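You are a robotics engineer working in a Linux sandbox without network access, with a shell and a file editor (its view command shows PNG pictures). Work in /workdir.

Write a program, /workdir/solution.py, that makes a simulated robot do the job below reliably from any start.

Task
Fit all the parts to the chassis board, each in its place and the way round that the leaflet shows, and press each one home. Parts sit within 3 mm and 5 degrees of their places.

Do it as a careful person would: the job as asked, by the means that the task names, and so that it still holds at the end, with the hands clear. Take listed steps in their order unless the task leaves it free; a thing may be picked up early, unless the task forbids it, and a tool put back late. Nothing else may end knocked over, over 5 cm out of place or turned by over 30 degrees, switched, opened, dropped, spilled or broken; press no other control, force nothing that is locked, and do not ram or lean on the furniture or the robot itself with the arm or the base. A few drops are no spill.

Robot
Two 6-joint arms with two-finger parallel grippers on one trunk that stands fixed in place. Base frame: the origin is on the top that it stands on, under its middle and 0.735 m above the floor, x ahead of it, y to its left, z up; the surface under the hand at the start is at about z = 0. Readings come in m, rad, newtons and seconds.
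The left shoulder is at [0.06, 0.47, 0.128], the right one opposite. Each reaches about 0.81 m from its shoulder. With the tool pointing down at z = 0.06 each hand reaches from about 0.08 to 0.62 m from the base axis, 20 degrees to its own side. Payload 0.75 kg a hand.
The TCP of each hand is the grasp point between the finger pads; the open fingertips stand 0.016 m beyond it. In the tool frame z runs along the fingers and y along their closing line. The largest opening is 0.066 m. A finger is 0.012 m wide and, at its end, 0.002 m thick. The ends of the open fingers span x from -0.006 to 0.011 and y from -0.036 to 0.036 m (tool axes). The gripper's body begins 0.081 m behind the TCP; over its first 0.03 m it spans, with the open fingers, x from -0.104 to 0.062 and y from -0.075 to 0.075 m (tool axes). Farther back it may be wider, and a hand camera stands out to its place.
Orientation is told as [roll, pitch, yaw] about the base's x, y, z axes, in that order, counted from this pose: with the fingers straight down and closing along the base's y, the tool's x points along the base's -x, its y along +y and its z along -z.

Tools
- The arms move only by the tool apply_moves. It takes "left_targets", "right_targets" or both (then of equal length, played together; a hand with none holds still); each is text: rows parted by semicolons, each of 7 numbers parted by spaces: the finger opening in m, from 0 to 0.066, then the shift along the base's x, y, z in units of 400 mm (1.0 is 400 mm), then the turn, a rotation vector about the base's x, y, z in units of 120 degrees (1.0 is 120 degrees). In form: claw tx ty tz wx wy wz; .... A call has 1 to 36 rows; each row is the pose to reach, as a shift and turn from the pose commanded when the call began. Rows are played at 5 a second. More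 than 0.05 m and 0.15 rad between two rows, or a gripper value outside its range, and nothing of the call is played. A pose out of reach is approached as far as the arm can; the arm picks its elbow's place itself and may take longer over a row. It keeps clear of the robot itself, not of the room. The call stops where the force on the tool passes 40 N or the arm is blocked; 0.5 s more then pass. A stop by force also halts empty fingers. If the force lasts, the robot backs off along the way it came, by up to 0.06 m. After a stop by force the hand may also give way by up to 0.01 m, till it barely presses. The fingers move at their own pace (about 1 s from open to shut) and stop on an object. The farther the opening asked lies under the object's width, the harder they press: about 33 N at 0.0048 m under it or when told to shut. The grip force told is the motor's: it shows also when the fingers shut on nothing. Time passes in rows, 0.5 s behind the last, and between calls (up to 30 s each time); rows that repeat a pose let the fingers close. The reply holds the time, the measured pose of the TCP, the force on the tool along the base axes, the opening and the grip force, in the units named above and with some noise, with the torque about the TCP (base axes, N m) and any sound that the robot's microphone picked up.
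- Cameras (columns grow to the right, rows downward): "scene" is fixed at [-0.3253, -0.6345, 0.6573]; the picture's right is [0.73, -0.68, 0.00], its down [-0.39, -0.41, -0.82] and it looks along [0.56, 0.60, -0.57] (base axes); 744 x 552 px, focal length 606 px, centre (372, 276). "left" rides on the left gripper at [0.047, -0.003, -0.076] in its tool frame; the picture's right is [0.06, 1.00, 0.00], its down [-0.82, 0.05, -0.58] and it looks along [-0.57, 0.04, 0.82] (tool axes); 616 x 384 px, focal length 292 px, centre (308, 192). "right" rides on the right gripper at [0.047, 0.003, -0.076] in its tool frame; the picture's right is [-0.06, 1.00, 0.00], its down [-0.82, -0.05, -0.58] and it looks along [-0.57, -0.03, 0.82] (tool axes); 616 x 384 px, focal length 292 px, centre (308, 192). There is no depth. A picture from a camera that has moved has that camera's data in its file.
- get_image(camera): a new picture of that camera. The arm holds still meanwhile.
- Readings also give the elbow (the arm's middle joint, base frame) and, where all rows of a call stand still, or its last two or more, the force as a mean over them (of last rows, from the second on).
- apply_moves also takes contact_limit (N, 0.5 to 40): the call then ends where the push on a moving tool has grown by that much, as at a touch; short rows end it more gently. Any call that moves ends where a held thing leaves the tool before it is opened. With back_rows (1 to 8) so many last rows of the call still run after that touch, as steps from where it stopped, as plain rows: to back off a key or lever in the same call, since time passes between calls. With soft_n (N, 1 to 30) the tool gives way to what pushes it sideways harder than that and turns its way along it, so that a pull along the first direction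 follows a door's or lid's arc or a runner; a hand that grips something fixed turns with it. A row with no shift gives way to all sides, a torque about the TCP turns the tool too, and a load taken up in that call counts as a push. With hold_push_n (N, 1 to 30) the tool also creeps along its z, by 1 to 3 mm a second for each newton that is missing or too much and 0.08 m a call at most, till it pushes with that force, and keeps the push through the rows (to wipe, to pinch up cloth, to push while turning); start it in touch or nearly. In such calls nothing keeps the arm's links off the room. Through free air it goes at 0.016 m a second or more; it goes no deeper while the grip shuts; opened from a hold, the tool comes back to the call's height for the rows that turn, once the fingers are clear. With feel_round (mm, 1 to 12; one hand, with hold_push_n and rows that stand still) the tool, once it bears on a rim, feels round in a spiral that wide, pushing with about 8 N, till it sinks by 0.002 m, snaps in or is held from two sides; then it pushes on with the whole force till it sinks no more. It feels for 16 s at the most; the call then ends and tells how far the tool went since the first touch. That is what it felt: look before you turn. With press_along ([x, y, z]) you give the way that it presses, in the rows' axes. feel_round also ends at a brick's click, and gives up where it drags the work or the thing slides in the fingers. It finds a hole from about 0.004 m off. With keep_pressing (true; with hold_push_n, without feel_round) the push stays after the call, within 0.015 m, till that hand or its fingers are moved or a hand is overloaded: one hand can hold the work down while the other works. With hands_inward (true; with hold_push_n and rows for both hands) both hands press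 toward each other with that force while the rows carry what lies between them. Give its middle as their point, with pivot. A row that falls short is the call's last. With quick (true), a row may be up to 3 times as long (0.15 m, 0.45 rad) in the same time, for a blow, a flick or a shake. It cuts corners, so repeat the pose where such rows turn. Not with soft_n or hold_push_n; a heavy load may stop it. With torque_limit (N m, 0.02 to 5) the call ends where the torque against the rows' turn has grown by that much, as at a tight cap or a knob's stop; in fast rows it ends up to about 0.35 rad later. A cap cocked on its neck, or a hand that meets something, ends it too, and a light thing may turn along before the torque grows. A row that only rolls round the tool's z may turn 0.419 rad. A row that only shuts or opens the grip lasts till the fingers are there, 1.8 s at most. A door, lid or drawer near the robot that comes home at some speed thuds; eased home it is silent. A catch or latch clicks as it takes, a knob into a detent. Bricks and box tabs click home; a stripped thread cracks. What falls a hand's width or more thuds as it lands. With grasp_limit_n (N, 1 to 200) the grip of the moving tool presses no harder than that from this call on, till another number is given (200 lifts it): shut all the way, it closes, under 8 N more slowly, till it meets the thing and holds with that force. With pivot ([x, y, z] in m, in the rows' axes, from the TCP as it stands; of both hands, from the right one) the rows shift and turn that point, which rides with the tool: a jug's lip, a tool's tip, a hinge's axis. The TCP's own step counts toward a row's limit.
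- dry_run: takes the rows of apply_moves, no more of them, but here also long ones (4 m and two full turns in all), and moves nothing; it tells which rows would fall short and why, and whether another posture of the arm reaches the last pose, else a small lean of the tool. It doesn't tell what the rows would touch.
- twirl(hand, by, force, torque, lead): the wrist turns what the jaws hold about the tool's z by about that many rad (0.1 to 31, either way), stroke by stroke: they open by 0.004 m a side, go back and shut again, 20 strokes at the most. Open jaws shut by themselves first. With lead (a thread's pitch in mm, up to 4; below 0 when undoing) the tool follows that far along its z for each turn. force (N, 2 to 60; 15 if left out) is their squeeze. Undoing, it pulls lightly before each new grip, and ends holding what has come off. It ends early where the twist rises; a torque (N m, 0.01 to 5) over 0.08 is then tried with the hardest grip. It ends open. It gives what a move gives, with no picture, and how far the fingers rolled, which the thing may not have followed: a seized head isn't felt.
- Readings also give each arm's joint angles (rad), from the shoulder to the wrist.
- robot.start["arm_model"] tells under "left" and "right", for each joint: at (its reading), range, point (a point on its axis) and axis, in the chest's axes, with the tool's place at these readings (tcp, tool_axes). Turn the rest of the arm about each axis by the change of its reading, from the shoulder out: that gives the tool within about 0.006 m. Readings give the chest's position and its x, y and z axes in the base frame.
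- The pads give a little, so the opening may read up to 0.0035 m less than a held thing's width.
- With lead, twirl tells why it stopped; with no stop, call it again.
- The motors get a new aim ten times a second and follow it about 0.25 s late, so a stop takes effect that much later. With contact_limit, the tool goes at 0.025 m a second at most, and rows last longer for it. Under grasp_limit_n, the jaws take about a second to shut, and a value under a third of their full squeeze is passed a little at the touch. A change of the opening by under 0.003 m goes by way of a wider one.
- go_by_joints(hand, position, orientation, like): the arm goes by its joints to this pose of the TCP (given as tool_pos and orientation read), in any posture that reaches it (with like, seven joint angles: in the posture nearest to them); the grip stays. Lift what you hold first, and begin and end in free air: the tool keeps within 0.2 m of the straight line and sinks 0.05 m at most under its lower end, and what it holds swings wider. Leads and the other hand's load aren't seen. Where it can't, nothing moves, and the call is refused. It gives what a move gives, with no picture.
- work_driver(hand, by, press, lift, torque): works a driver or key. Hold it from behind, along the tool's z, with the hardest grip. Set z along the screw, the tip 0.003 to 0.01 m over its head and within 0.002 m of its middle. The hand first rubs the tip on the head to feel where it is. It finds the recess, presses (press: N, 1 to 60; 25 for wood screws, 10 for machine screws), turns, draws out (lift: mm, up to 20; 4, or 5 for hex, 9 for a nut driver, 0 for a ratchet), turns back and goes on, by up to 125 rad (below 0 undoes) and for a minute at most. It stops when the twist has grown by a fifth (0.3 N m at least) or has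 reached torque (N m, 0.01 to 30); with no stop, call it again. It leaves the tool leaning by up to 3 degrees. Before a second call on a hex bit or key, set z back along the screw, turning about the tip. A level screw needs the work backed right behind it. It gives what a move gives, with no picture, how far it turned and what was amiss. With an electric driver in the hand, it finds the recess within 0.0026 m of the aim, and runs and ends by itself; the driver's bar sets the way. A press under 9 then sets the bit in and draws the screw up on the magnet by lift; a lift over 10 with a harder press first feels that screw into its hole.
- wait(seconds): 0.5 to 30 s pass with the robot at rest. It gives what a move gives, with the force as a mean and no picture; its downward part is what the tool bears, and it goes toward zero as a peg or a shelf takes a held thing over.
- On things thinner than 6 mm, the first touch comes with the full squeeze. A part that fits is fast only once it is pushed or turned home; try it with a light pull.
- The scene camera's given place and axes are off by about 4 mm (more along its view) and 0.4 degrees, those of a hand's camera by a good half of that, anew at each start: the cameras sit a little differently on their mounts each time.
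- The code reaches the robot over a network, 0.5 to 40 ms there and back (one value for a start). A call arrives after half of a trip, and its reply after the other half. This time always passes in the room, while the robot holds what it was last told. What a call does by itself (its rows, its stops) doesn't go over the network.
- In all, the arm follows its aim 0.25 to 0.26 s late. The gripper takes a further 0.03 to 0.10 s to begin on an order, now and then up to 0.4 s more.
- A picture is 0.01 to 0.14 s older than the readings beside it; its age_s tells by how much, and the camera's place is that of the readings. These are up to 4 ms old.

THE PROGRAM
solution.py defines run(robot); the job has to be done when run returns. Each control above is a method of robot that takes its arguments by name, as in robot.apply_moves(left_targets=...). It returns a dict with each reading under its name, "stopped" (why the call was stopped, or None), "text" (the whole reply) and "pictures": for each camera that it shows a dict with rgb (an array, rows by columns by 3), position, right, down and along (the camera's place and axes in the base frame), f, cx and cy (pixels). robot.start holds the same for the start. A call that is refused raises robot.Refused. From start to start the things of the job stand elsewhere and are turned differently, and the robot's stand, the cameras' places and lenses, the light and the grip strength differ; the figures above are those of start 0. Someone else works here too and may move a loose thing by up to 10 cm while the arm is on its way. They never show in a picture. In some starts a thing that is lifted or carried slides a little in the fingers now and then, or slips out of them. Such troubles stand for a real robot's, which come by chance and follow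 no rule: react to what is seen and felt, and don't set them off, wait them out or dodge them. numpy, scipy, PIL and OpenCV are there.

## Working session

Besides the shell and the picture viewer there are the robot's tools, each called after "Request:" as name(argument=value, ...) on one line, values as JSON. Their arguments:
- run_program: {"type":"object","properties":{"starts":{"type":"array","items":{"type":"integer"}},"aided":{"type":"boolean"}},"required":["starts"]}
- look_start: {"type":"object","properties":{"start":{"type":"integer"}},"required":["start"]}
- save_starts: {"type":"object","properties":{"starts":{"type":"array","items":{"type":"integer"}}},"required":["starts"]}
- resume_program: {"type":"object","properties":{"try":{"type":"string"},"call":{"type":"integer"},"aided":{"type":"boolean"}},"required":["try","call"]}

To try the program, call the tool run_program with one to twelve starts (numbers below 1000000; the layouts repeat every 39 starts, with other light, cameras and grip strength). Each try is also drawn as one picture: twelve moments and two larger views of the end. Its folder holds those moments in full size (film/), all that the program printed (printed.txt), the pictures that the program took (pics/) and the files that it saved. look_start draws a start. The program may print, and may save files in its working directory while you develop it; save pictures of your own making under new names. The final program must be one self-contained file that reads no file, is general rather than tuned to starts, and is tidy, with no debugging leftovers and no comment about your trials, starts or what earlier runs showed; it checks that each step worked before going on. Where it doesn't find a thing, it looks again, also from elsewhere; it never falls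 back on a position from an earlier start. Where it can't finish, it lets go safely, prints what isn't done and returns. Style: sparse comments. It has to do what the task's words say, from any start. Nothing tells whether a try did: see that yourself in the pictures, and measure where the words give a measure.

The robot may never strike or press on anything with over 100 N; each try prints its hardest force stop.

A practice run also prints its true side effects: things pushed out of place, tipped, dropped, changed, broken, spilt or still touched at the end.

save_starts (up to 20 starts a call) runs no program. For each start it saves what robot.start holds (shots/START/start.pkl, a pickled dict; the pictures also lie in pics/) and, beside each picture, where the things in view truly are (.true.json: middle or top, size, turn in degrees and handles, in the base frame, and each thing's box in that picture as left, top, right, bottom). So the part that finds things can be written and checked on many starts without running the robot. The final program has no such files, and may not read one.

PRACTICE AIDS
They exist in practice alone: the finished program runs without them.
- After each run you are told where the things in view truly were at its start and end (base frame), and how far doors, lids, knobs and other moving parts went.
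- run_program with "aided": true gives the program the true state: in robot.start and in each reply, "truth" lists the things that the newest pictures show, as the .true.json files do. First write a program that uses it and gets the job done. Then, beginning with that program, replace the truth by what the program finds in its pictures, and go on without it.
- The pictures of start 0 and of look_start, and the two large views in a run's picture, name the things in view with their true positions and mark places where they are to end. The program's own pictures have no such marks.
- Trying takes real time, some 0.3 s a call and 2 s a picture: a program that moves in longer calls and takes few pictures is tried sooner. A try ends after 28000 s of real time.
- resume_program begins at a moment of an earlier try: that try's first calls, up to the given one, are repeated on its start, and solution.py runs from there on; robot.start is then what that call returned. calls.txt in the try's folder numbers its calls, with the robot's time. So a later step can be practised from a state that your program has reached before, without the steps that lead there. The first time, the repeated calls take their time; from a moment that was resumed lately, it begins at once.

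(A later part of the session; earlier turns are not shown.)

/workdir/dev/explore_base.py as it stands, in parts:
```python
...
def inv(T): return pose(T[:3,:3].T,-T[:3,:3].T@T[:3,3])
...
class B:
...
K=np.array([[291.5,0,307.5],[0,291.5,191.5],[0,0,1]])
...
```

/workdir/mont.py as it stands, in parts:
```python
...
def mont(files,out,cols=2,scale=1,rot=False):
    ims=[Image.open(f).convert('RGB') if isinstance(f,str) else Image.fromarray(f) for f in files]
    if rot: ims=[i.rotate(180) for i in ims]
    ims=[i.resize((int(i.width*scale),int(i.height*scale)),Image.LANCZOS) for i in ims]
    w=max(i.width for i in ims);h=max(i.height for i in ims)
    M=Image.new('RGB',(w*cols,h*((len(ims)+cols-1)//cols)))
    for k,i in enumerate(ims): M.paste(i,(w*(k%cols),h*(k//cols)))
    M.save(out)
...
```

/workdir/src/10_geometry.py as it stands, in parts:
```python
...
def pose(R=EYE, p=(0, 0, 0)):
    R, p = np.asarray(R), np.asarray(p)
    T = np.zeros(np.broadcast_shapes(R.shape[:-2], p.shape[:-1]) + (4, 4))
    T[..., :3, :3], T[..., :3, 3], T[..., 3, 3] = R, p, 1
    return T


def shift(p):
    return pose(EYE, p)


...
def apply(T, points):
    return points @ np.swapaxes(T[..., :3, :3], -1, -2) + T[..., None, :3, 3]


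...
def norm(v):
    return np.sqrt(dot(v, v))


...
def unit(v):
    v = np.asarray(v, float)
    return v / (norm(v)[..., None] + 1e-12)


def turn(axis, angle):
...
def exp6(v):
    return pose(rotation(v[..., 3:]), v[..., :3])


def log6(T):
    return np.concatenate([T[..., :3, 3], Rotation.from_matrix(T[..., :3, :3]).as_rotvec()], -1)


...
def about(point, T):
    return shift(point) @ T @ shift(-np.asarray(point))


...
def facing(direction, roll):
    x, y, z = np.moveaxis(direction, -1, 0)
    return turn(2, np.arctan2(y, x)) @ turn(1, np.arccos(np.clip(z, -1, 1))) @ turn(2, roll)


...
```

View /workdir/tmp/m.png

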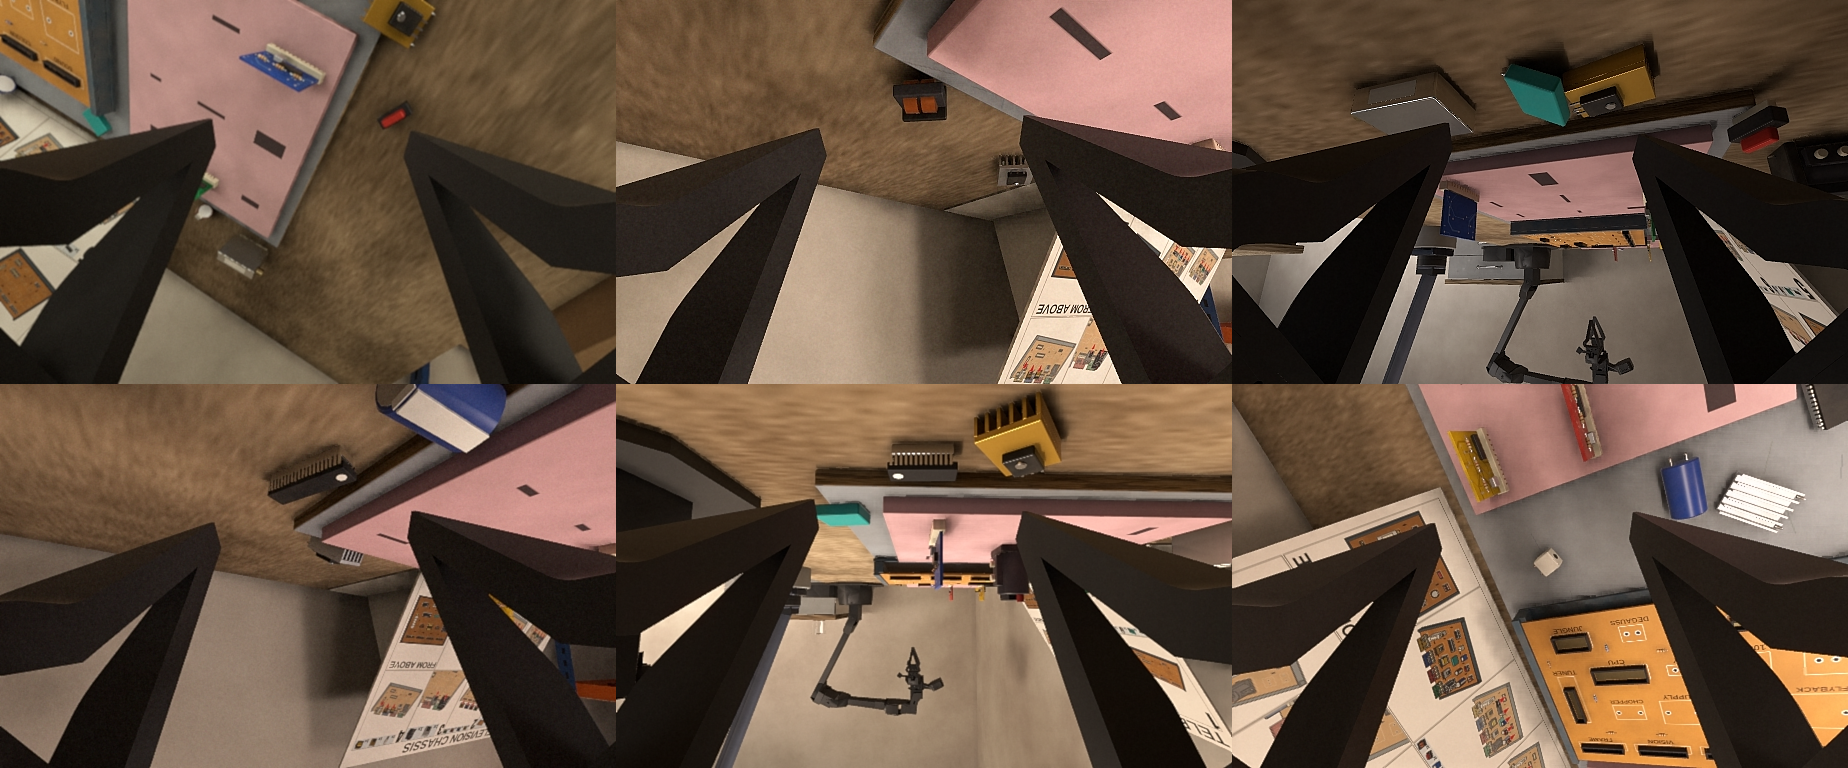

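```bash
cd /workdir; cat > src/20_solids.py <<'E'


# ---------------------------------------------------------------- solid models

class Solid:
    """A convex body; its corners and the radius of its edges are given in mm."""

    def __init__(self, material, corners, radius=0.0):
        self.material, self.radius = MATERIALS.index(material), radius * MM
        self.corners = np.array(corners, float) * MM
        self.planes = np.unique(ConvexHull(self.corners).equations.round(7) + 0.0, axis=0)
        self.on_face = abs(self.planes[:, :3] @ self.corners.T + self.planes[:, 3:]) < 1e-6

    def distance(self, points):
        return (points @ self.planes[:, :3].T + self.planes[:, 3]).max(-1)

    def hit(self, origins, rays):
        normals = self.planes[:, :3]
        slope = normals @ np.atleast_2d(rays).T + 1e-12
        t = -(normals @ np.atleast_2d(origins).T + self.planes[:, 3:]) / slope
        enter, leave = np.where(slope < 0, t, 0).max(0), np.where(slope > 0, t, np.inf).min(0)
        return np.where(enter < leave, enter, np.inf)

    def edge_samples(self, step):
        for i, j in np.argwhere(np.triu(self.on_face @ self.on_face.T.astype(int), 1) >= 2):
            a, b = self.corners[self.on_face[i] & self.on_face[j]][[0, -1]]
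            n = int(norm(b - a) / step) + 1
            for k in range(n):
                yield (a + (b - a) * (k + 0.5) / n, (b - a) / n, self.planes[i, :3], self.planes[j, :3],
                       self.radius)

    def face_samples(self, step):
        for plane, on_face in zip(self.planes, self.on_face):
            corners = self.corners[on_face]
            axes = facing(plane[:3], 0.0)[:, :2]
            flat = (corners - corners[0]) @ axes
            counts = (np.ptp(flat, axis=0) / step).astype(int) + 1
            cell = np.ptp(flat, axis=0) / counts
            points = corners[0] + (flat.min(0) + (np.argwhere(np.ones(counts)) + 0.5) * cell) @ axes.T
            for point in points[self.distance(points) < 1e-6]:
                yield point, plane[:3] * cell.prod(), self.material


def span(extent):
    return (-extent, extent) if np.isscalar(extent) else extent


def box(material, x, y, z, radius=0.0):
    return Solid(material, list(itertools.product(span(x), span(y), span(z))), radius)


def cylinder(material, axis, centre, r, extent, radius=0.0):
    sides = 8 if r < 1.5 else 16 if r < 6 else 32
    ring = [(centre[0] + r * np.cos(a), centre[1] + r * np.sin(a)) for a in np.arange(sides) * 2 * np.pi / sides]
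    return Solid(material, [np.insert(p, axis, end) for p in ring for end in span(extent)], radius)


class Model:
    def __init__(self, solids, step=1.5 * MM):
        self.solids, self.step = solids, step
        self.corners = np.concatenate([s.corners for s in solids])
        self.low, self.high = self.corners.min(0), self.corners.max(0)
        self.centre = (self.low + self.high) / 2
        self.radius = norm(self.corners - self.centre).max()

    def distance(self, points):
        return np.min([s.distance(points) for s in self.solids], 0)

    def in_sight(self, points, eye):
        return np.min([s.hit(eye, points - eye) for s in self.solids], 0) > 1 - 0.3 * MM / norm(points - eye)

    @cached_property
    def edges(self):
        rows = [(*row, k) for k, s in enumerate(self.solids) for row in s.edge_samples(self.step)]
        point, along, n1, n2, radius, owner = map(np.array, zip(*rows))
        covered = [self.distance(point + (a - 0.5 * b) * 0.04 * MM) < 0 for a, b in ((n1, n2), (n2, n1))]
        n1, n2 = np.where(covered[0][:, None], n2, n1), np.where(covered[1][:, None], n1, n2)
        joint = covered[0] | covered[1]
        sharp = dot(n1, n2) < 0.6
        keep = ~(covered[0] & covered[1])
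        return [a[keep] for a in (point, along, n1, n2, radius * sharp, sharp, joint, owner)]

    @cached_property
    def faces(self):
        point, area, material = map(np.array, zip(*[r for s in self.solids for r in s.face_samples(1.6 * self.step)]))
        keep = self.distance(point + unit(area) * 0.04 * MM) > 0
        return point[keep], area[keep], material[keep]

    def visible_edges(self, eye):
        """Points on the edges seen from eye, the piece of edge each stands for and its distinctness."""
        point, along, n1, n2, radius, sharp, joint, owner = self.edges
        front1, front2 = dot(n1, eye - point) > 0, dot(n2, eye - point) > 0
        outline = front1 != front2
        k = np.flatnonzero(outline | (front1 & (sharp | joint)))
        k = k[self.in_sight(point[k], eye)]
        both = n1[k] + n2[k]
        side = unit(np.cross(along[k], eye - point[k]))
        outward = np.where(outline[k, None], side * np.sign(dot(side, both))[:, None], unit(both))
        return point[k] + radius[k, None] * (outward - both), along[k], np.where((outline | joint)[k], 1, 0.5), owner[k]

    def visible_faces(self, eye):
        point, area, material = self.faces
        shown = dot(area, unit(eye - point))
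        k = np.flatnonzero(shown > 0)
        k = k[self.in_sight(point[k], eye)]
        return point[k], shown[k], material[k]
E
cat > src/25_parts.py <<'E'


class Part(Model):
    """Its origin lies between its pins or over its plug, on the underside of its body."""

    def __init__(self, name, seat, solids, symmetric=False):
        super().__init__(solids)
        self.name, self.seat, self.symmetric = name, shift(np.array(seat) * MM), symmetric


def pins(spacing):
    return [cylinder('pin', 2, (x, 0), 0.75, (-5.6, 0)) for x in (-spacing / 2, spacing / 2)]


def card(colour, x):
    return Part(colour + ' card', (x, 74, 6), [
        box(colour, 25, 1, (6, 46)), box('cream', 26, 4, (0, 6)), box('cream', 22, 2.5, (-6, 0))])


def heat_sink(colour, x):
    fins = [box(colour, (f - 0.7, f + 0.7), (-2.5, 8), (0, 40)) for f in np.linspace(-13.3, 13.3, 6)]
    return Part(colour + ' heat sink', (x, 22, 0), [
        box(colour, 14, (-4.5, -2.5), (0, 40)), box('black', 7.5, (-8.5, -4.5), (7, 27), 0.6),
        cylinder('mirror', 1, (0, 23), 2.5, (-9.3, -8.5)), *fins, *pins(22)])


def capacitor(colour, x, r, height):
    return Part(colour + ' capacitor', (x, -32, 0), [
        cylinder(colour, 2, (0, 0), r, (0, height - 0.3), 1), cylinder('silver', 2, (0, 0), r - 2, (height - 0.3, height)),
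        box('cream', 0.3 * r, (-r - 0.5, -r + 1.5), (1, height - 0.3)), *pins(10)])


def chip(name, seat, half):
    return Part(name, seat, [
        box('black', half, 7, (3.5, 8)), cylinder('cream', 2, (5 - half, 0), 2.5, (8, 8.1)),
        box('legs', half - 2, 7, (0, 3.5)), box('mirror', half - 2, 6, (-6, 0))])


STEPS = [
    [card('green', -100), card('red', -36), card('blue', 28), card('yellow', 92)],
    [Part('flyback transformer', (-104, 22, 0), [
        box('black', 21, 16, (0, 6), 1), cylinder('black', 2, (-5, 0), 15, (6, 46)),
        box('black', (13, 20), 6, (6, 46)), box('black', (-7, 20), 6, (46, 51)),
        box('black', (-12, 2), (-17, -12), (10, 38), 0.6), cylinder('red', 2, (-11, 0), 3, (46, 54)),
        cylinder('cream', 1, (-5, 18), 3, (-19, -17)), cylinder('cream', 1, (-5, 30), 3, (-19, -17)), *pins(30)]),
     heat_sink('silver', -50)],
    [Part('yellow transformer', (0, 22, 0), [
        box('black', 17, 14, (0, 4), 0.6), box('black', 16, 5.5, (4, 32), 0.4),
        box('yellow', 12, (5.5, 13), (8.5, 27.5), 2.5), box('yellow', 12, (-13, -5.5), (8.5, 27.5), 2.5),
        *pins(26)], True),
     heat_sink('gold', 50),
     Part('tuner', (104, 8, 6), [
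         box('mirror', 8, 27.5, (0, 40), 0.6), box('cream', 5, 16, (40, 40.1)),
         cylinder('brass', 1, (0, 30), 4.5, (-35.5, -27.5)), box('cream', 3, 22, (-6, 0))])],
    [capacitor('blue', -108, 12, 38), capacitor('brown', -62, 10, 28),
     Part('delay line', (-14, -30, 0), [
         box('teal', 17, 4.5, (0, 28), 1), box('cream', 12, 2.5, (28, 28.1)), *pins(24)], True),
     chip('long chip', (48, -30, 6), 26)],
    [Part('mains choke', (-108, -74, 0), [
        box('black', 12, 9, (0, 3), 0.6), box('black', 11.5, 3, (3, 22), 0.4),
        cylinder('copper', 0, (0, 12.5), 7.5, (-8, -0.75)), cylinder('copper', 0, (0, 12.5), 7.5, (0.75, 8)),
        *pins(16)], True),
     Part('fuse carrier', (-62, -74, 6), [
         box('black', 13.5, 5.5, (0, 8), 0.6), box('red', 9, 3, (8, 16), 1), box('cream', 11, 3, (-6, 0))], True),
     Part('relay', (-16, -74, 0), [box('azure', 10, 8, (0, 21), 1), box('cream', 7, 5, (21, 21.1)), *pins(13)], True),
     Part('thermistor', (26, -74, 0), [
         box('cream', 9, 7, (0, 18), 1.2), cylinder('black', 2, (0, 0), 3, (18, 18.1)), *pins(10)], True),
     chip('short chip', (84, -72, 6), 18)],
]
PARTS = [part for step in STEPS for part in step]
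E
cat > src/15_colours.py <<'E'


MATERIALS = ['unknown','wood','mat','ply','foam','pocket','pcb','rail','paper','robot','black','cream','red','green','blue','azure','yellow','gold','silver','mirror','brass','copper','brown','teal','pin','legs']
E
cat > src/27_room.py <<'E'


def finger(side):
    """Cross sections along the tool's z; y counts from the pad."""
    cuts = ((16, -3.5, 7, 0, 2), (-2, -8.5, 12, 0, 10), (-30, -18, 18, 3.5, 22), (-48, -24, 27, 5.5, 26), (-70, -20, 20, 6, 28))
    rings = [[(x, side * y, z) for x in (x0, x1) for y in (y0, y1)] for z, x0, x1, y0, y1 in cuts]
    return Model([Solid('robot', a + b) for a, b in zip(rings, rings[1:])], 2.5 * MM)


FINGERS = {side: finger(side) for side in (-1, 1)}
PALM = Model([box('robot', (-22, 20), 77, (-100, -70)), box('robot', (-38, 31), 32, (-100, -84)),
              box('robot', (-38, 22), 25, (-200, -100)), box('robot', (-112, -38), 24, (-144, -88))], 8 * MM)
TABLE = Model([box('wood', (-200, 720), 900, (-20, 0))])
MAT = Model([box('mat', 400, 150, (10.8, 11)), box('ply', 400, 150, (0, 10.8)),
             box('foam', (-386, -174), (-110, 130), (11, 25)), box('foam', (174, 386), (-110, 130), (11, 25))], 6 * MM)
LEAFLET = Model([Solid('paper', [(x, y, z) for x in (-205, 205) for y, z in ((0, 0), (120, 266), (214, 0))])], 6 * MM)
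CHASSIS = Model([box('pcb', (-137, 129), 100, (-1.6, 0)), box('rail', (-147, -137), 105, (-27, 5)), box('rail', (129, 139), 105, (-27, 5)),
   box('rail', (-137, 129), (-103,-97), (-27, -8)), box('rail', (-137, 129), (97,103), (-27, -8)),
   *[box('black', (x-a, x+a), (y-b, y+b), (0, 6)) for x,y,a,b in ((-100,74,24,4.5),(-36,74,24,4.5),(28,74,24,4.5),(92,74,24,4.5),(104,8,5,24),(48,-30,26,8),(84,-72,18,8),(-62,-74,13,5))]], 3*MM)
E
cat > dev/lib.py <<'E'
import os
os.environ['OPENBLAS_NUM_THREADS']='1'
import glob, pickle, sys, time
for _f in sorted(glob.glob('/workdir/src/*.py')): exec(compile(open(_f).read(),_f,'exec'))
sys.path.insert(0,'/workdir'); from mont import mont
np.set_printoptions(precision=3,suppress=True,linewidth=190); cv2.setNumThreads(1)
NAMES={'green module card':'green card','red module card':'red card','blue module card':'blue card','yellow module card':'yellow card','tuner can':'tuner','large blue capacitor':'blue capacitor','small brown capacitor':'brown capacitor','blue relay':'relay','white thermistor':'thermistor'}
PART={p.name:p for p in PARTS}
STARTS=(0,35,21,15,20,29,5,8,14)
KK=np.array([[291.5,0,307.5],[0,291.5,191.5],[0,0,1]])
def crop(img,C,p,span,n=230,items=(),K=KK):
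    z=np.array(p)-C[:3,3]; d=np.linalg.norm(z); z/=d; x=unit(np.cross(C[:3,1],z)); R=np.c_[x,np.cross(z,x),z]
    Kv=np.array([[n*d/span,0,n/2-.5],[0,n*d/span,n/2-.5],[0,0,1]])
    im=cv2.warpPerspective(img,K@C[:3,:3].T@R@np.linalg.inv(Kv),(n,n),flags=cv2.INTER_CUBIC|cv2.WARP_INVERSE_MAP)
    im=(255*(im/max(120,np.percentile(im,99.5))).clip(0,1)**.7).astype(np.uint8)
    return overlay(im,pose(R,C[:3,3]),items,Kv)
def overlay(im,C,items,K=KK,col=(0,255,0)):
    im=np.ascontiguousarray(im).astype(np.uint8)
    for m,T in items:
        M=inv(C)@T; P=apply(M,m.visible_edges(inv(M)[:3,3])[0])@K.T; P=P[P[:,2]>.01]
        for x,y in (P[:,:2]/P[:,2:]).round().astype(int):
            if 0<=x<im.shape[1] and 0<=y<im.shape[0]: im[y,x]=col
    return im
E
cd dev; python3 - <<'E'
from lib import *
P,F=pickle.load(open('../tmp/008_start21.pkl','rb')); print(F[0].keys(), F[0]['w'], [ (f['f']) for f in F[:2]], P)
for s in STARTS:
    st=pickle.load(open(f'../shots/{s}/start.pkl','rb')); print(s,[(p['f'],p['cx'],p['cy'],p['rgb'].shape) for p in st['pictures'].values()])
g=F[-1]['all']['green module card']['centre']; M=pose(turn(2,-np.pi/2),[g[0]-.092,g[1]-.28,0])
ims=[]
for k in (0,3,12,21,22,24):
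    f=F[k]; T=f['W']@inv(f['X'])
    ims.append(overlay(f['img'],f['W'],[(CHASSIS,P),(MAT,M),(LEAFLET,M@shift([0,.155,0]))]+[(FINGERS[s],T@shift([0,s*f['w']/2,0])) for s in(-1,1)]))
mont(ims,'../tmp/m.png',3)
E
```

```text
dict_keys(['i', 'h', 'img', 'C', 'rep', 'cmd', 'tag', 'truth', 'f', 'P', 'ids', 'u', 'Cb', 'S', 'all', 'W', 'X', 'w']) 0.066 [291.5, 291.5] [[ 0.006  1.     0.     0.303]
 [-1.     0.006  0.    -0.122]
 [ 0.     0.     1.     0.038]
 [ 0.     0.     0.     1.   ]]
0 [(606.2, 372.0, 276.0, (552, 744, 3)), (291.5, 308.0, 192.0, (384, 616, 3)), (291.5, 308.0, 192.0, (384, 616, 3))]
35 [(600.1, 372.0, 276.0, (552, 744, 3)), (291.5, 308.0, 192.0, (384, 616, 3)), (291.5, 308.0, 192.0, (384, 616, 3))]
21 [(758.3, 372.0, 276.0, (552, 744, 3)), (291.5, 308.0, 192.0, (384, 616, 3)), (291.5, 308.0, 192.0, (384, 616, 3))]
15 [(703.1, 372.0, 276.0, (552, 744, 3)), (291.5, 308.0, 192.0, (384, 616, 3)), (291.5, 308.0, 192.0, (384, 616, 3))]
20 [(571.1, 372.0, 276.0, (552, 744, 3)), (291.5, 308.0, 192.0, (384, 616, 3)), (291.5, 308.0, 192.0, (384, 616, 3))]
29 [(758.3, 372.0, 276.0, (552, 744, 3)), (291.5, 308.0, 192.0, (384, 616, 3)), (291.5, 308.0, 192.0, (384, 616, 3))]
5 [(758.3, 372.0, 276.0, (552, 744, 3)), (291.5, 308.0, 192.0, (384, 616, 3)), (291.5, 308.0, 192.0, (384, 616, 3))]
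8 [(758.3, 372.0, 276.0, (552, 744, 3)), (291.5, 308.0, 192.0, (384, 616, 3)), (291.5, 308.0, 192.0, (384, 616, 3))]
14 [(758.3, 372.0, 276.0, (552, 744, 3)), (291.5, 308.0, 192.0, (384, 616, 3)), (291.5, 308.0, 192.0, (384, 616, 3))]
```

View /workdir/tmp/m.png

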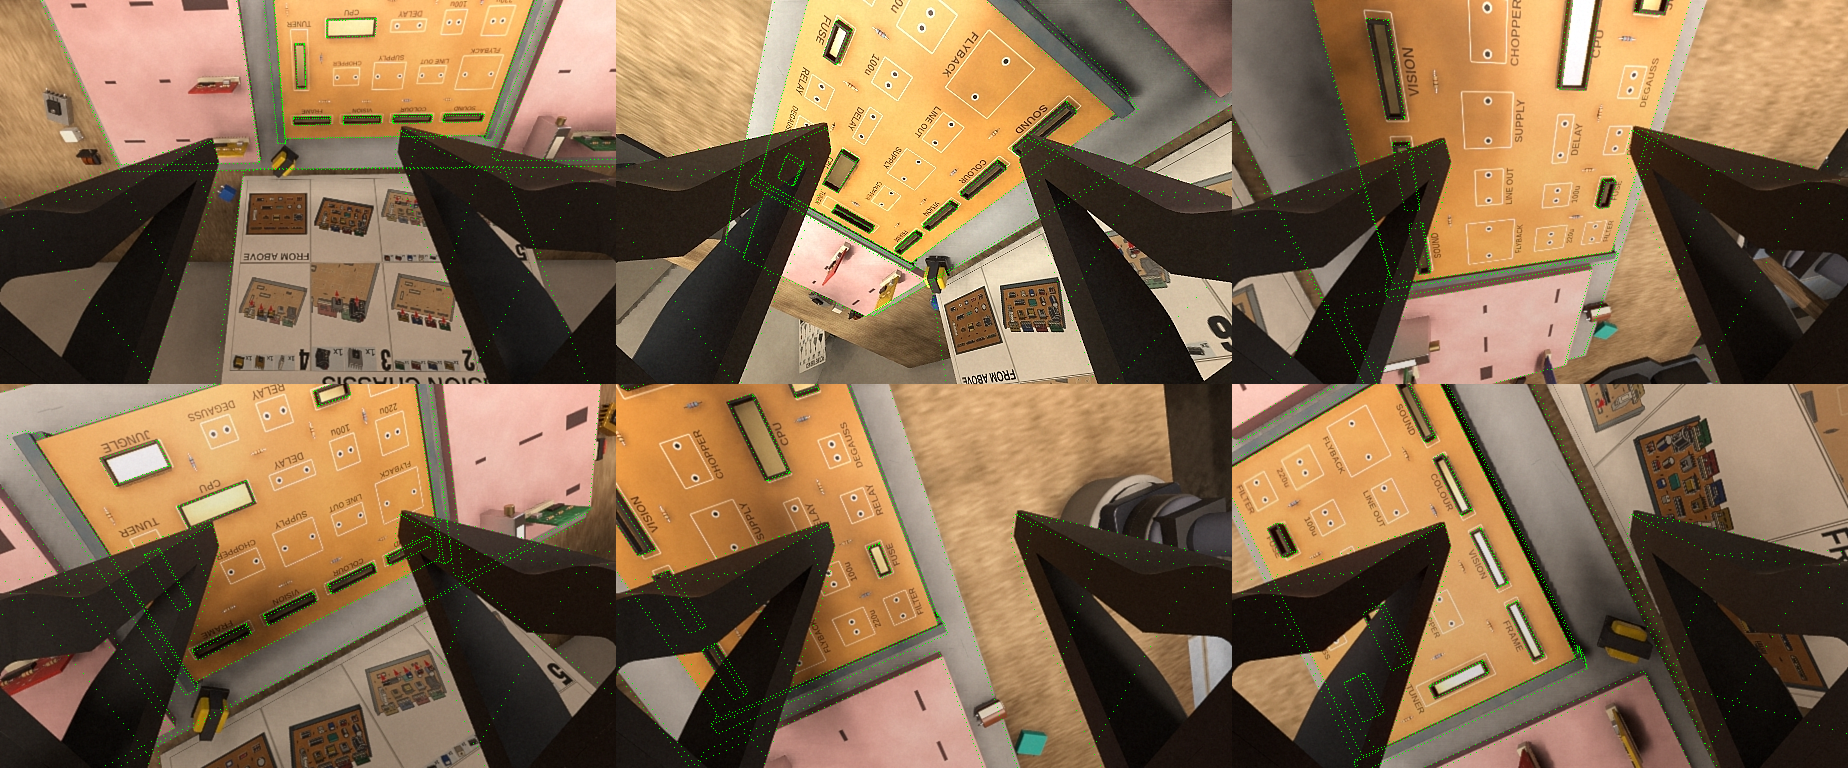

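```bash
cd /workdir; cat > src/30_views.py <<'E'


# ---------------------------------------------------------------- pictures

WIDTH, HEIGHT, FOCAL = 616, 384, 291.5
LENS = np.array([[FOCAL, 0, (WIDTH - 1) / 2], [0, FOCAL, (HEIGHT - 1) / 2], [0, 0, 1]])
HALF_RAYS = np.stack(np.meshgrid(np.arange(0.5, WIDTH, 2), np.arange(0.5, HEIGHT, 2), 1), -1)[:, :, 0] @ np.linalg.inv(LENS).T


def pixels(points):
    return points[..., :2] / np.maximum(points[..., 2:], 1e-4) * FOCAL + LENS[:2, 2]


def pixel_motion(points):
    """Derivative of the pixels by the points, in the camera's frame."""
    J = np.zeros(points.shape[:-1] + (2, 3))
    J[..., 0, 0] = J[..., 1, 1] = 1
    J[..., 2] = -points[..., :2] / points[..., 2:]
    return J * FOCAL / points[..., 2:, None]


def sample(image, uv, method=cv2.INTER_LINEAR):
    grid = np.clip(uv, -1000, 5000).astype(np.float32).reshape(len(uv), -1, 2)
    if not grid.size:
        return np.zeros(uv.shape[:-1] + image.shape[2:], image.dtype)
    return cv2.remap(image, grid, None, method, borderMode=cv2.BORDER_REPLICATE).reshape(uv.shape[:-1] + image.shape[2:])


def draw(camera, things, depth, material):
    for model, T in things:
        M = inv(camera) @ T
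        for solid in model.solids:
            corners = apply(M, solid.corners)
            uv = pixels(corners) / 2
            (x0, y0), (x1, y1) = np.clip([uv.min(0), uv.max(0) + 2], 0, [WIDTH / 2, HEIGHT / 2]).astype(int)
            if x1 > x0 and y1 > y0 and corners[:, 2].max() > 0:
                window = np.s_[y0:y1, x0:x1]
                t = solid.hit(inv(M)[:3, 3], HALF_RAYS[window].reshape(-1, 3) @ M[:3, :3]).reshape(y1 - y0, -1)
                nearer = (t < depth[window]) & (t > 0)
                depth[window][nearer], material[window][nearer] = t[nearer], solid.material


class View:
    """A picture with the depth and the material that the known things have in it."""

    def __init__(self, rgb, camera, things, slack=0.3 * MM):
        self.rgb, self.camera, self.slack = rgb.astype(np.float32), camera, slack
        self.depth = np.full(HALF_RAYS.shape[:2], 9, np.float32)
        self.material = np.zeros(HALF_RAYS.shape[:2], np.uint8)
        draw(camera, things, self.depth, self.material)
        self.nearest = cv2.erode(self.depth, np.ones((3, 3)), borderValue=0)

    def sees(self, points, tolerance=4 * MM):
        free = sample(self.nearest, pixels(points) / 2 - 0.25, cv2.INTER_NEAREST)
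        return (points[..., 2] > 0.03) & (points[..., 2] * 0.98 < free + tolerance)

    def find_edges(self, model, T, reach):
        """Searches across each edge of the model for the likeliest edge of the picture."""
        M = inv(self.camera) @ T
        point, along, distinct, owner = model.visible_edges(inv(M)[:3, 3])
        seen = self.sees(apply(M, point))
        point, along, distinct, owner = point[seen], along[seen], distinct[seen], owner[seen]
        local = apply(M, point)
        motion = pixel_motion(local) @ M[:3, :3]
        tangent = (motion @ along[..., None])[..., 0]
        length, tangent = norm(tangent), unit(tangent)
        normal = tangent[:, ::-1] * (1, -1)
        steps = np.arange(-2 * reach - 1.5, 2 * reach + 1.6, 0.5)
        line = pixels(local)[:, None] + steps[:, None] * normal[:, None]
        profile = sum(sample(self.rgb, line + k * tangent[:, None], cv2.INTER_CUBIC) for k in (-1.5, -0.5, 0.5, 1.5)) / 4
        slope = norm(profile[:, 3:] - profile[:, :-3])
        contrast = slope / (norm(profile[:, 3:] + profile[:, :-3]) / 2 + 40)
        before, peak, after = slope[:, :-2], slope[:, 1:-1], slope[:, 2:]
        offset = steps[1:-4] + 0.75 + 0.25 * (after - before) / np.maximum(2 * peak - before - after, 1e-6)
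        strength = (contrast ** 2 / (contrast ** 2 + 0.1 ** 2))[:, 1:-1] * ((peak >= before) & (peak > after))
        best = np.arange(len(point)), (strength * np.exp(-0.5 * (offset / reach) ** 2)).argmax(1)
        pull = (normal[:, None] @ motion)[:, 0]
        return point, pull, np.clip(offset[best], -99, 99), strength[best], length * distinct, normal, owner


def refine(model, T, views, reaches=(4, 3, 2, 1.5, 1, 1), doubt=(0.01,) * 3 + (0.3,) * 3):
    """Moves the model onto the pictures' edges; each picture may shift by its slack."""
    start, shifts = T, np.zeros((len(views), 2))
    slack = [FOCAL * v.slack / norm(at(T, model.centre) - v.camera[:3, 3]) for v in views]
    prior = 1 / np.r_[doubt, np.repeat(slack, 2)] ** 2
    for reach in reaches:
        rows, errors, weights = [], [], []
        for k, view in enumerate(views):
            point, pull, offset, strength, length, normal, _ = view.find_edges(model, T, reach)
            J = np.zeros((len(point), len(prior)))
            J[:, :3], J[:, 3:6], J[:, 6 + 2 * k:8 + 2 * k] = pull, np.cross(point - model.centre, pull), normal
            rows.append(J)
            errors.append(offset)
            weights.append(strength * length / reach ** 2)
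        J, error, weight = map(np.concatenate, (rows, errors, weights))
        drift = np.r_[log6(about(-model.centre, inv(start) @ T)), 0 * shifts.ravel()]
        step = np.r_[np.zeros(6), shifts.ravel()]
        for scale in (1, 0.6, 0.4):
            w = weight / (1 + ((error - J @ step) / (scale * reach)) ** 2)
            step = np.linalg.solve(J.T * w @ J + np.diag(prior), J.T * w @ error - prior * drift)
        T, shifts = T @ about(model.centre, exp6(step[:6])), step[6:].reshape(-1, 2)
    return T
E
cat >> dev/lib.py <<'E'
def fingers(T,w): return [(FINGERS[s],T@shift([0,s*w/2,0])) for s in(-1,1)]
def shapefit(model,inst,reach=1.5,show=True,free=1.0):
    """inst: [(T,views)] -> suggested lo/hi of each solid"""
    n=len(model.solids); lo=np.array([s.corners.min(0) for s in model.solids]); hi=np.array([s.corners.max(0) for s in model.solids])
    data=[]
    for T,views in inst:
        R=[]
        for k,v in enumerate(views):
            p,pull,off,st,ln,nr,o=v.find_edges(model,T,reach); a=((p-lo[o])/(hi-lo)[o]).clip(0,1)
            J=np.zeros((len(p),n,6)); J[np.arange(len(p)),o]=np.c_[pull*(1-a),pull*a]
            N=np.zeros((len(p),6+2*len(views))); N[:,:3]=pull; N[:,3:6]=np.cross(p,pull); N[:,6+2*k:8+2*k]=nr
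            R.append(np.c_[J.reshape(len(p),6*n),N,off,st*ln])
        R=np.concatenate(R); data.append([R[:,:6*n],R[:,6*n:-2],R[:,-2],R[:,-1],R[:,-2]])
    for sc in (1,.6,.4,.4):
        A=np.eye(6*n)/(free*MM)**2; b=np.zeros(6*n); back=[]
        for J,N,e,w0,r in data:
            w=w0/(1+(r/sc/reach)**2)/4; Hn=np.linalg.inv(N.T*w@N+np.diag([1]*6+[2.]*(N.shape[1]-6))); B=J.T*w@N
            A+=J.T*w@J-B@Hn@B.T; b+=J.T*w@e-B@Hn@(N.T*w@e); back.append(Hn@(N.T*w))
        d=np.linalg.solve(A,b)
        for D,Bk in zip(data,back): r=D[2]-D[0]@d; D[4]=r-D[1]@(Bk@r)
    d=d.reshape(n,6); sg=(1/np.sqrt(np.diag(A))).reshape(n,6)/MM
    wt=1/(sg**2+.03**2); g=np.array([np.median(np.repeat(d[:,[k,k+3]].ravel(),(wt[:,[k,k+3]].ravel()/10+1).astype(int))) for k in range(3)]); d=d-np.r_[g,g]
    if show:
        for i,s in enumerate(model.solids):
            print('  %-7s'%MATERIALS[s.material],'  '.join('%s[%s]'%('xyz'[k],','.join('%.1f%s'%((v[i,k]+d[i,k+j])/MM,'?' if sg[i,k+j]>.12 else '') for v,j in((lo,0),(hi,3)))) for k in range(3)))
    return d
E
cd dev; cat > room.py <<'E'
from lib import *
out={}; I={'mat':[],'leaf':[],'ch':[]}
for s in STARTS:
    P,F=pickle.load(open(f'../tmp/008_start{s}.pkl','rb'))
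    g=F[-1]['all']['green module card']['centre']; M=pose(turn(2,-np.pi/2),[g[0]-.092,g[1]-.28,0])
    t=time.time(); V=[View(f['img'],f['W'],fingers(f['W']@inv(f['X']),f['w'])+[(CHASSIS,P),(MAT,M)]) for f in F if f['tag'] in('cal','survey')][::2]; t1=time.time()
    M2=refine(MAT,M,V,(8,5,3,2,1.5)); best=[]
    for dx in np.arange(-.1,.101,.025):
        L=refine(LEAFLET,M2@shift([dx,.155,0]),V,(10,6,3,2),(.02,.01,.0001,.0001,.0001,.01)); best.append((sum((lambda r:(r[3]*r[4]*np.exp(-r[2]**2/4)).sum())(v.find_edges(LEAFLET,L,2)) for v in V),L))
    L=max(best,key=lambda b:b[0])[1]
    print(s,len(V),round(t1-t,1),'mat',M[:2,3],log6(inv(M)@M2)*1000,'leaf',log6(inv(M2)@L)[[0,1,5]]*1000,'ch',log6(inv(P)@refine(CHASSIS,P,V))*1000)
    out[s]=(M2,L); I['mat'].append((M2,V)); I['leaf'].append((L,V)); I['ch'].append((P,V))
pickle.dump(out,open('../tmp/room.pkl','wb'))
shapefit(MAT,I['mat'],2); shapefit(LEAFLET,I['leaf'],4,free=5); shapefit(CHASSIS,I['ch'],1.5)
E
python3 room.py
```

```text
Traceback (most recent call last):
  File "/workdir/dev/room.py", line 9, in <module>
    L=refine(LEAFLET,M2@shift([dx,.155,0]),V,(10,6,3,2),(.02,.01,.0001,.0001,.0001,.01)); best.append((sum((lambda r:(r[3]*r[4]*np.exp(-r[2]**2/4)).sum())(v.find_edges(LEAFLET,L,2)) for v in V),L))
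  File "/workdir/src/30_views.py", line 89, in refine
    point, pull, offset, strength, length, normal, _ = view.find_edges(model, T, reach)
                                                       ~~~~~~~~~~~~~~~^^^^^^^^^^^^^^^^^
  File "/workdir/src/30_views.py", line 70, in find_edges
    profile = sum(sample(self.rgb, line + k * tangent[:, None], cv2.INTER_CUBIC) for k in (-1.5, -0.5, 0.5, 1.5)) / 4
              ~~~^^^^^^^^^^^^^^^^^^^^^^^^^^^^^^^^^^^^^^^^^^^^^^^^^^^^^^^^^^^^^^^^^^^^^^^^^^^^^^^^^^^^^^^^^^^^^^^^
  File "/workdir/src/30_views.py", line 70, in <genexpr>
    profile = sum(sample(self.rgb, line + k * tangent[:, None], cv2.INTER_CUBIC) for k in (-1.5, -0.5, 0.5, 1.5)) / 4
                  ~~~~~~^^^^^^^^^^^^^^^^^^^^^^^^^^^^^^^^^^^^^^^^^^^^^^^^^^^^^^^^
  File "/workdir/src/30_views.py", line 23, in sample
    grid = np.clip(uv, -1000, 5000).astype(np.float32).reshape(len(uv), -1, 2)
ValueError: cannot reshape array of size 0 into shape (0,newaxis,2)
```

```bash
cd /workdir; ls src; python3 - <<'E'
p='src/30_views.py'; s=open(p).read()
s=s.replace('''    grid = np.clip(uv, -1000, 5000).astype(np.float32).reshape(len(uv), -1, 2)
    if not grid.size:
        return np.zeros(uv.shape[:-1] + image.shape[2:], image.dtype)
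''','''    if not uv.size:
        return np.zeros(uv.shape[:-1] + image.shape[2:], image.dtype)
    grid = np.clip(uv, -1000, 5000).astype(np.float32).reshape(len(uv), -1, 2)
''')
open(p,'w').write(s)
E
cd dev; time python3 room.py
```

```text
10_geometry.py
15_colours.py
20_solids.py
25_parts.py
27_room.py
30_views.py
0 14 0.6 mat [ 0.32  -0.022] [  0.875   4.068  -0.296   0.914   0.481 -11.131] leaf [-20.137 155.647  -4.264] ch [-0.089 -0.552 -0.242  1.619 -0.543 -0.864]
35 17 0.5 mat [ 0.37 -0.02] [-1.965 -2.009 -0.382 -0.314 -1.417  8.468] leaf [-101.836  157.775   18.116] ch [ 0.043  0.085 -0.121  0.088 -0.839  0.017]
21 17 0.5 mat [ 0.32 -0.12] [-1.897 -1.598 -0.271  0.33   0.741  4.996] leaf [ -4.637 158.748 -33.126] ch [-0.027 -0.026 -0.245 -0.055 -0.442  0.023]
15 17 0.4 mat [0.37 0.03] [-1.718 -1.91  -0.741  3.329  1.341  2.654] leaf [ -4.113 159.048  -6.771] ch [-0.054  0.136 -0.322  1.077  0.6   -0.057]
20 17 0.5 mat [0.37 0.03] [ 1.812  3.694 -0.315  0.024 -1.103 -5.891] leaf [  4.887 157.829  21.379] ch [-0.172 -0.077 -0.146 -0.879 -0.498 -0.388]
29 17 0.6 mat [0.37 0.03] [-2.428  4.292 -0.476  4.36  -1.2    2.364] leaf [-15.693 156.673   1.769] ch [-0.26  -0.156 -0.175  0.147 -0.202  0.131]
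5 17 1.1 mat [0.37 0.08] [  4.8     3.428  -0.578   1.293  -1.678 -15.132] leaf [  6.778 164.059  31.871] ch [ 0.069  0.037 -0.203 -0.454 -0.15  -0.412]
8 17 1.1 mat [0.37 0.08] [-2.387  3.896 -0.256  0.771  0.36   4.286] leaf [  4.417 153.207  12.244] ch [-0.129 -0.121 -0.081  0.839  0.607  0.162]
14 17 0.5 mat [ 0.32 -0.07] [ 0.759  0.736 -0.456  1.199  0.611 -2.88 ] leaf [ -9.15  170.608 -11.671] ch [-0.073 -0.328 -0.081  1.224 -0.908 -0.992]
  mat     x[-400.0,400.0]  y[-150.0,149.8]  z[10.9,11.0]
  ply     x[-400.0,400.0]  y[-150.0,149.9]  z[1.5,11.1]
  foam    x[-386.1,-174.2]  y[-110.0,130.0]  z[12.2,23.3]
  foam    x[174.2,386.1]  y[-110.0,130.0]  z[12.1,23.3]
  paper   x[-205.3?,205.3?]  y[-7.3?,221.3?]  z[8.7?,257.3?]
  pcb     x[-137.1,129.1]  y[-100.1,99.9]  z[-1.2,0.0]
  rail    x[-146.9,-137.4]  y[-104.6,104.5]  z[-26.6?,3.1]
  rail    x[129.1,138.6]  y[-104.6,104.6]  z[-24.0?,3.7]
  rail    x[-138.2?,129.1?]  y[-103.4,-95.4?]  z[-26.0?,-9.1?]
  rail    x[-137.8?,129.0?]  y[96.3?,103.0]  z[-26.3?,-9.0]
  black   x[-124.2,-76.0]  y[69.2,78.7]  z[0.4,5.7]
  black   x[-60.2,-11.9]  y[69.1,78.7]  z[0.5,5.7]
  black   x[3.9,52.1]  y[69.2,78.6]  z[0.4,5.7]
  black   x[68.0,116.2]  y[69.1,78.6]  z[0.4,5.7]
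  black   x[99.0,109.1]  y[-16.0,32.0]  z[-0.5,6.4]
  black   x[22.0,73.9]  y[-38.0,-21.9]  z[-0.7,6.7]
  black   x[65.8,102.1]  y[-80.0,-63.8]  z[0.1,6.0]
  black   x[-75.3,-48.9]  y[-79.1,-68.8]  z[0.6,5.8]
real	0m25.994s
user	0m21.597s
sys	0m1.763s
```

```bash
cd /workdir; python3 - <<'E'
p='src/27_room.py'; s=open(p).read()
s=s.replace("(10.8, 11)","(11.8, 12)").replace("(0, 10.8)","(0, 11.8)").replace("(11, 25)","(12, 24)").replace("(-27, 5)","(-27, 4)").replace("(-27, -8)","(-27, -9)")
open(p,'w').write(s)
E
cd dev; cat >> lib.py <<'E'
def load8(s):
    P,F=pickle.load(open(f'/workdir/tmp/008_start{s}.pkl','rb')); U=shift([0,0,.001])
    for f in F: f['W']=U@f['W']
    return U@P,F
E
cat > room.py <<'E'
from lib import *
out={}; ims=[]; tops=[]; I=[]
for s in STARTS:
    P,F=load8(s)
    g=F[-1]['all']['green module card']['centre']; M=pose(turn(2,-np.pi/2),[g[0]-.092,g[1]-.28,0])
    V=[View(f['img'],f['W'],fingers(f['W']@inv(f['X']),f['w'])+[(CHASSIS,P),(MAT,M)]) for f in F if f['tag'] in('cal','survey','leaflet')]
    M=refine(MAT,M,V,(8,5,3,2,1.5)); out[s]=M; print(s,M[:3,3],M[:2,2]); I.append((M,V[::4]))
    def mos(G):
        A=[]
        for v in V:
            c=apply(inv(v.camera)@M,G); a=sample(v.rgb,pixels(c)); a[~v.sees(c)]=np.nan; A.append(a)
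        return np.nan_to_num(np.nanmedian(A,0)).astype(np.uint8)
    x,z=np.meshgrid(np.arange(-.3,.3,.001),np.arange(.29,-.02,-.001)); im=mos(np.dstack([x,.155+.46*z.clip(0),z.clip(0)])+np.dstack([0*x,z.clip(None,0),0*x])); im[::4,::100]=(0,255,0); im[290,::4]=(0,255,0); ims.append(im)
    if s in (21,5,29): x,y=np.meshgrid(np.arange(-.42,.42,.001),np.arange(.17,-.17,-.001)); tops.append(mos(np.dstack([x,y,0*x+.024])))
pickle.dump(out,open('../tmp/room.pkl','wb')); mont(ims,'../tmp/m.png',3); mont(tops,'../tmp/m1.png',1); shapefit(MAT,I,2)
im=tops[0].astype(float)
for im in tops:
    n,l,st,c=cv2.connectedComponentsWithStats((im[...,0]<.62*np.median(im[60:280,40:240,0])).astype(np.uint8))
    print([(int(round(x-420)),int(round(170-y)),int(a[2]),int(a[3])) for a,(x,y) in zip(st,c) if 20<a[4]<900 and 190<abs(x-420)<370 and 50<y<260])
E
python3 room.py 2>&1 | grep -v -i -e warn -e nanmed
```

```text
0 [ 0.324 -0.023  0.   ] [0. 0.]
35 [ 0.368 -0.018  0.   ] [0.002 0.001]
21 [ 0.318 -0.118  0.   ] [0.001 0.   ]
15 [0.368 0.032 0.   ] [ 0. -0.]
20 [0.374 0.028 0.   ] [ 0.001 -0.   ]
29 [0.375 0.032 0.   ] [ 0. -0.]
5 [0.373 0.075 0.   ] [0. 0.]
8 [0.374 0.083 0.   ] [ 0.    -0.001]
14 [ 0.321 -0.071  0.   ] [-0. -0.]
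  mat     x[-400.1,400.0]  y[-149.9,149.7]  z[11.8?,11.9]
  ply     x[-400.2?,400.1]  y[-149.9,149.9]  z[2.1?,12.0?]
  foam    x[-386.2,-174.2]  y[-110.0,130.0]  z[12.9,24.0]
  foam    x[174.3,386.1]  y[-109.9,129.9]  z[12.9,24.0]
[(-220, 116, 4, 9), (-206, 111, 2, 19), (212, 105, 52, 20), (-350, 93, 25, 8), (281, 92, 19, 4), (352, 92, 30, 4), (214, 16, 51, 22), (-350, 10, 34, 16), (-280, 10, 34, 4), (-211, 10, 14, 4), (281, 10, 14, 4), (351, 9, 15, 4), (211, -72, 50, 17), (-280, -72, 26, 3), (-210, -72, 25, 3), (281, -73, 26, 4), (351, -73, 16, 4), (-360, -76, 14, 5)]
[(-340, 116, 21, 8), (-210, 93, 10, 45), (-350, 92, 23, 8), (281, 93, 18, 3), (352, 93, 28, 3), (208, 22, 26, 5), (-350, 10, 34, 15), (-280, 10, 33, 4), (-210, 10, 13, 4), (281, 11, 13, 4), (350, 10, 14, 3), (-354, -63, 50, 20), (211, -72, 49, 16), (-280, -72, 27, 3), (-210, -72, 26, 4), (282, -72, 24, 3), (350, -72, 16, 3)]
[(-210, 92, 9, 44), (208, 104, 30, 11), (230, 102, 14, 6), (-351, 92, 23, 8), (282, 93, 13, 3), (216, 19, 42, 12), (-210, 10, 13, 3), (211, -72, 47, 15), (-280, -72, 26, 3), (-210, -72, 25, 3), (282, -72, 22, 3), (352, -72, 12, 3)]
```

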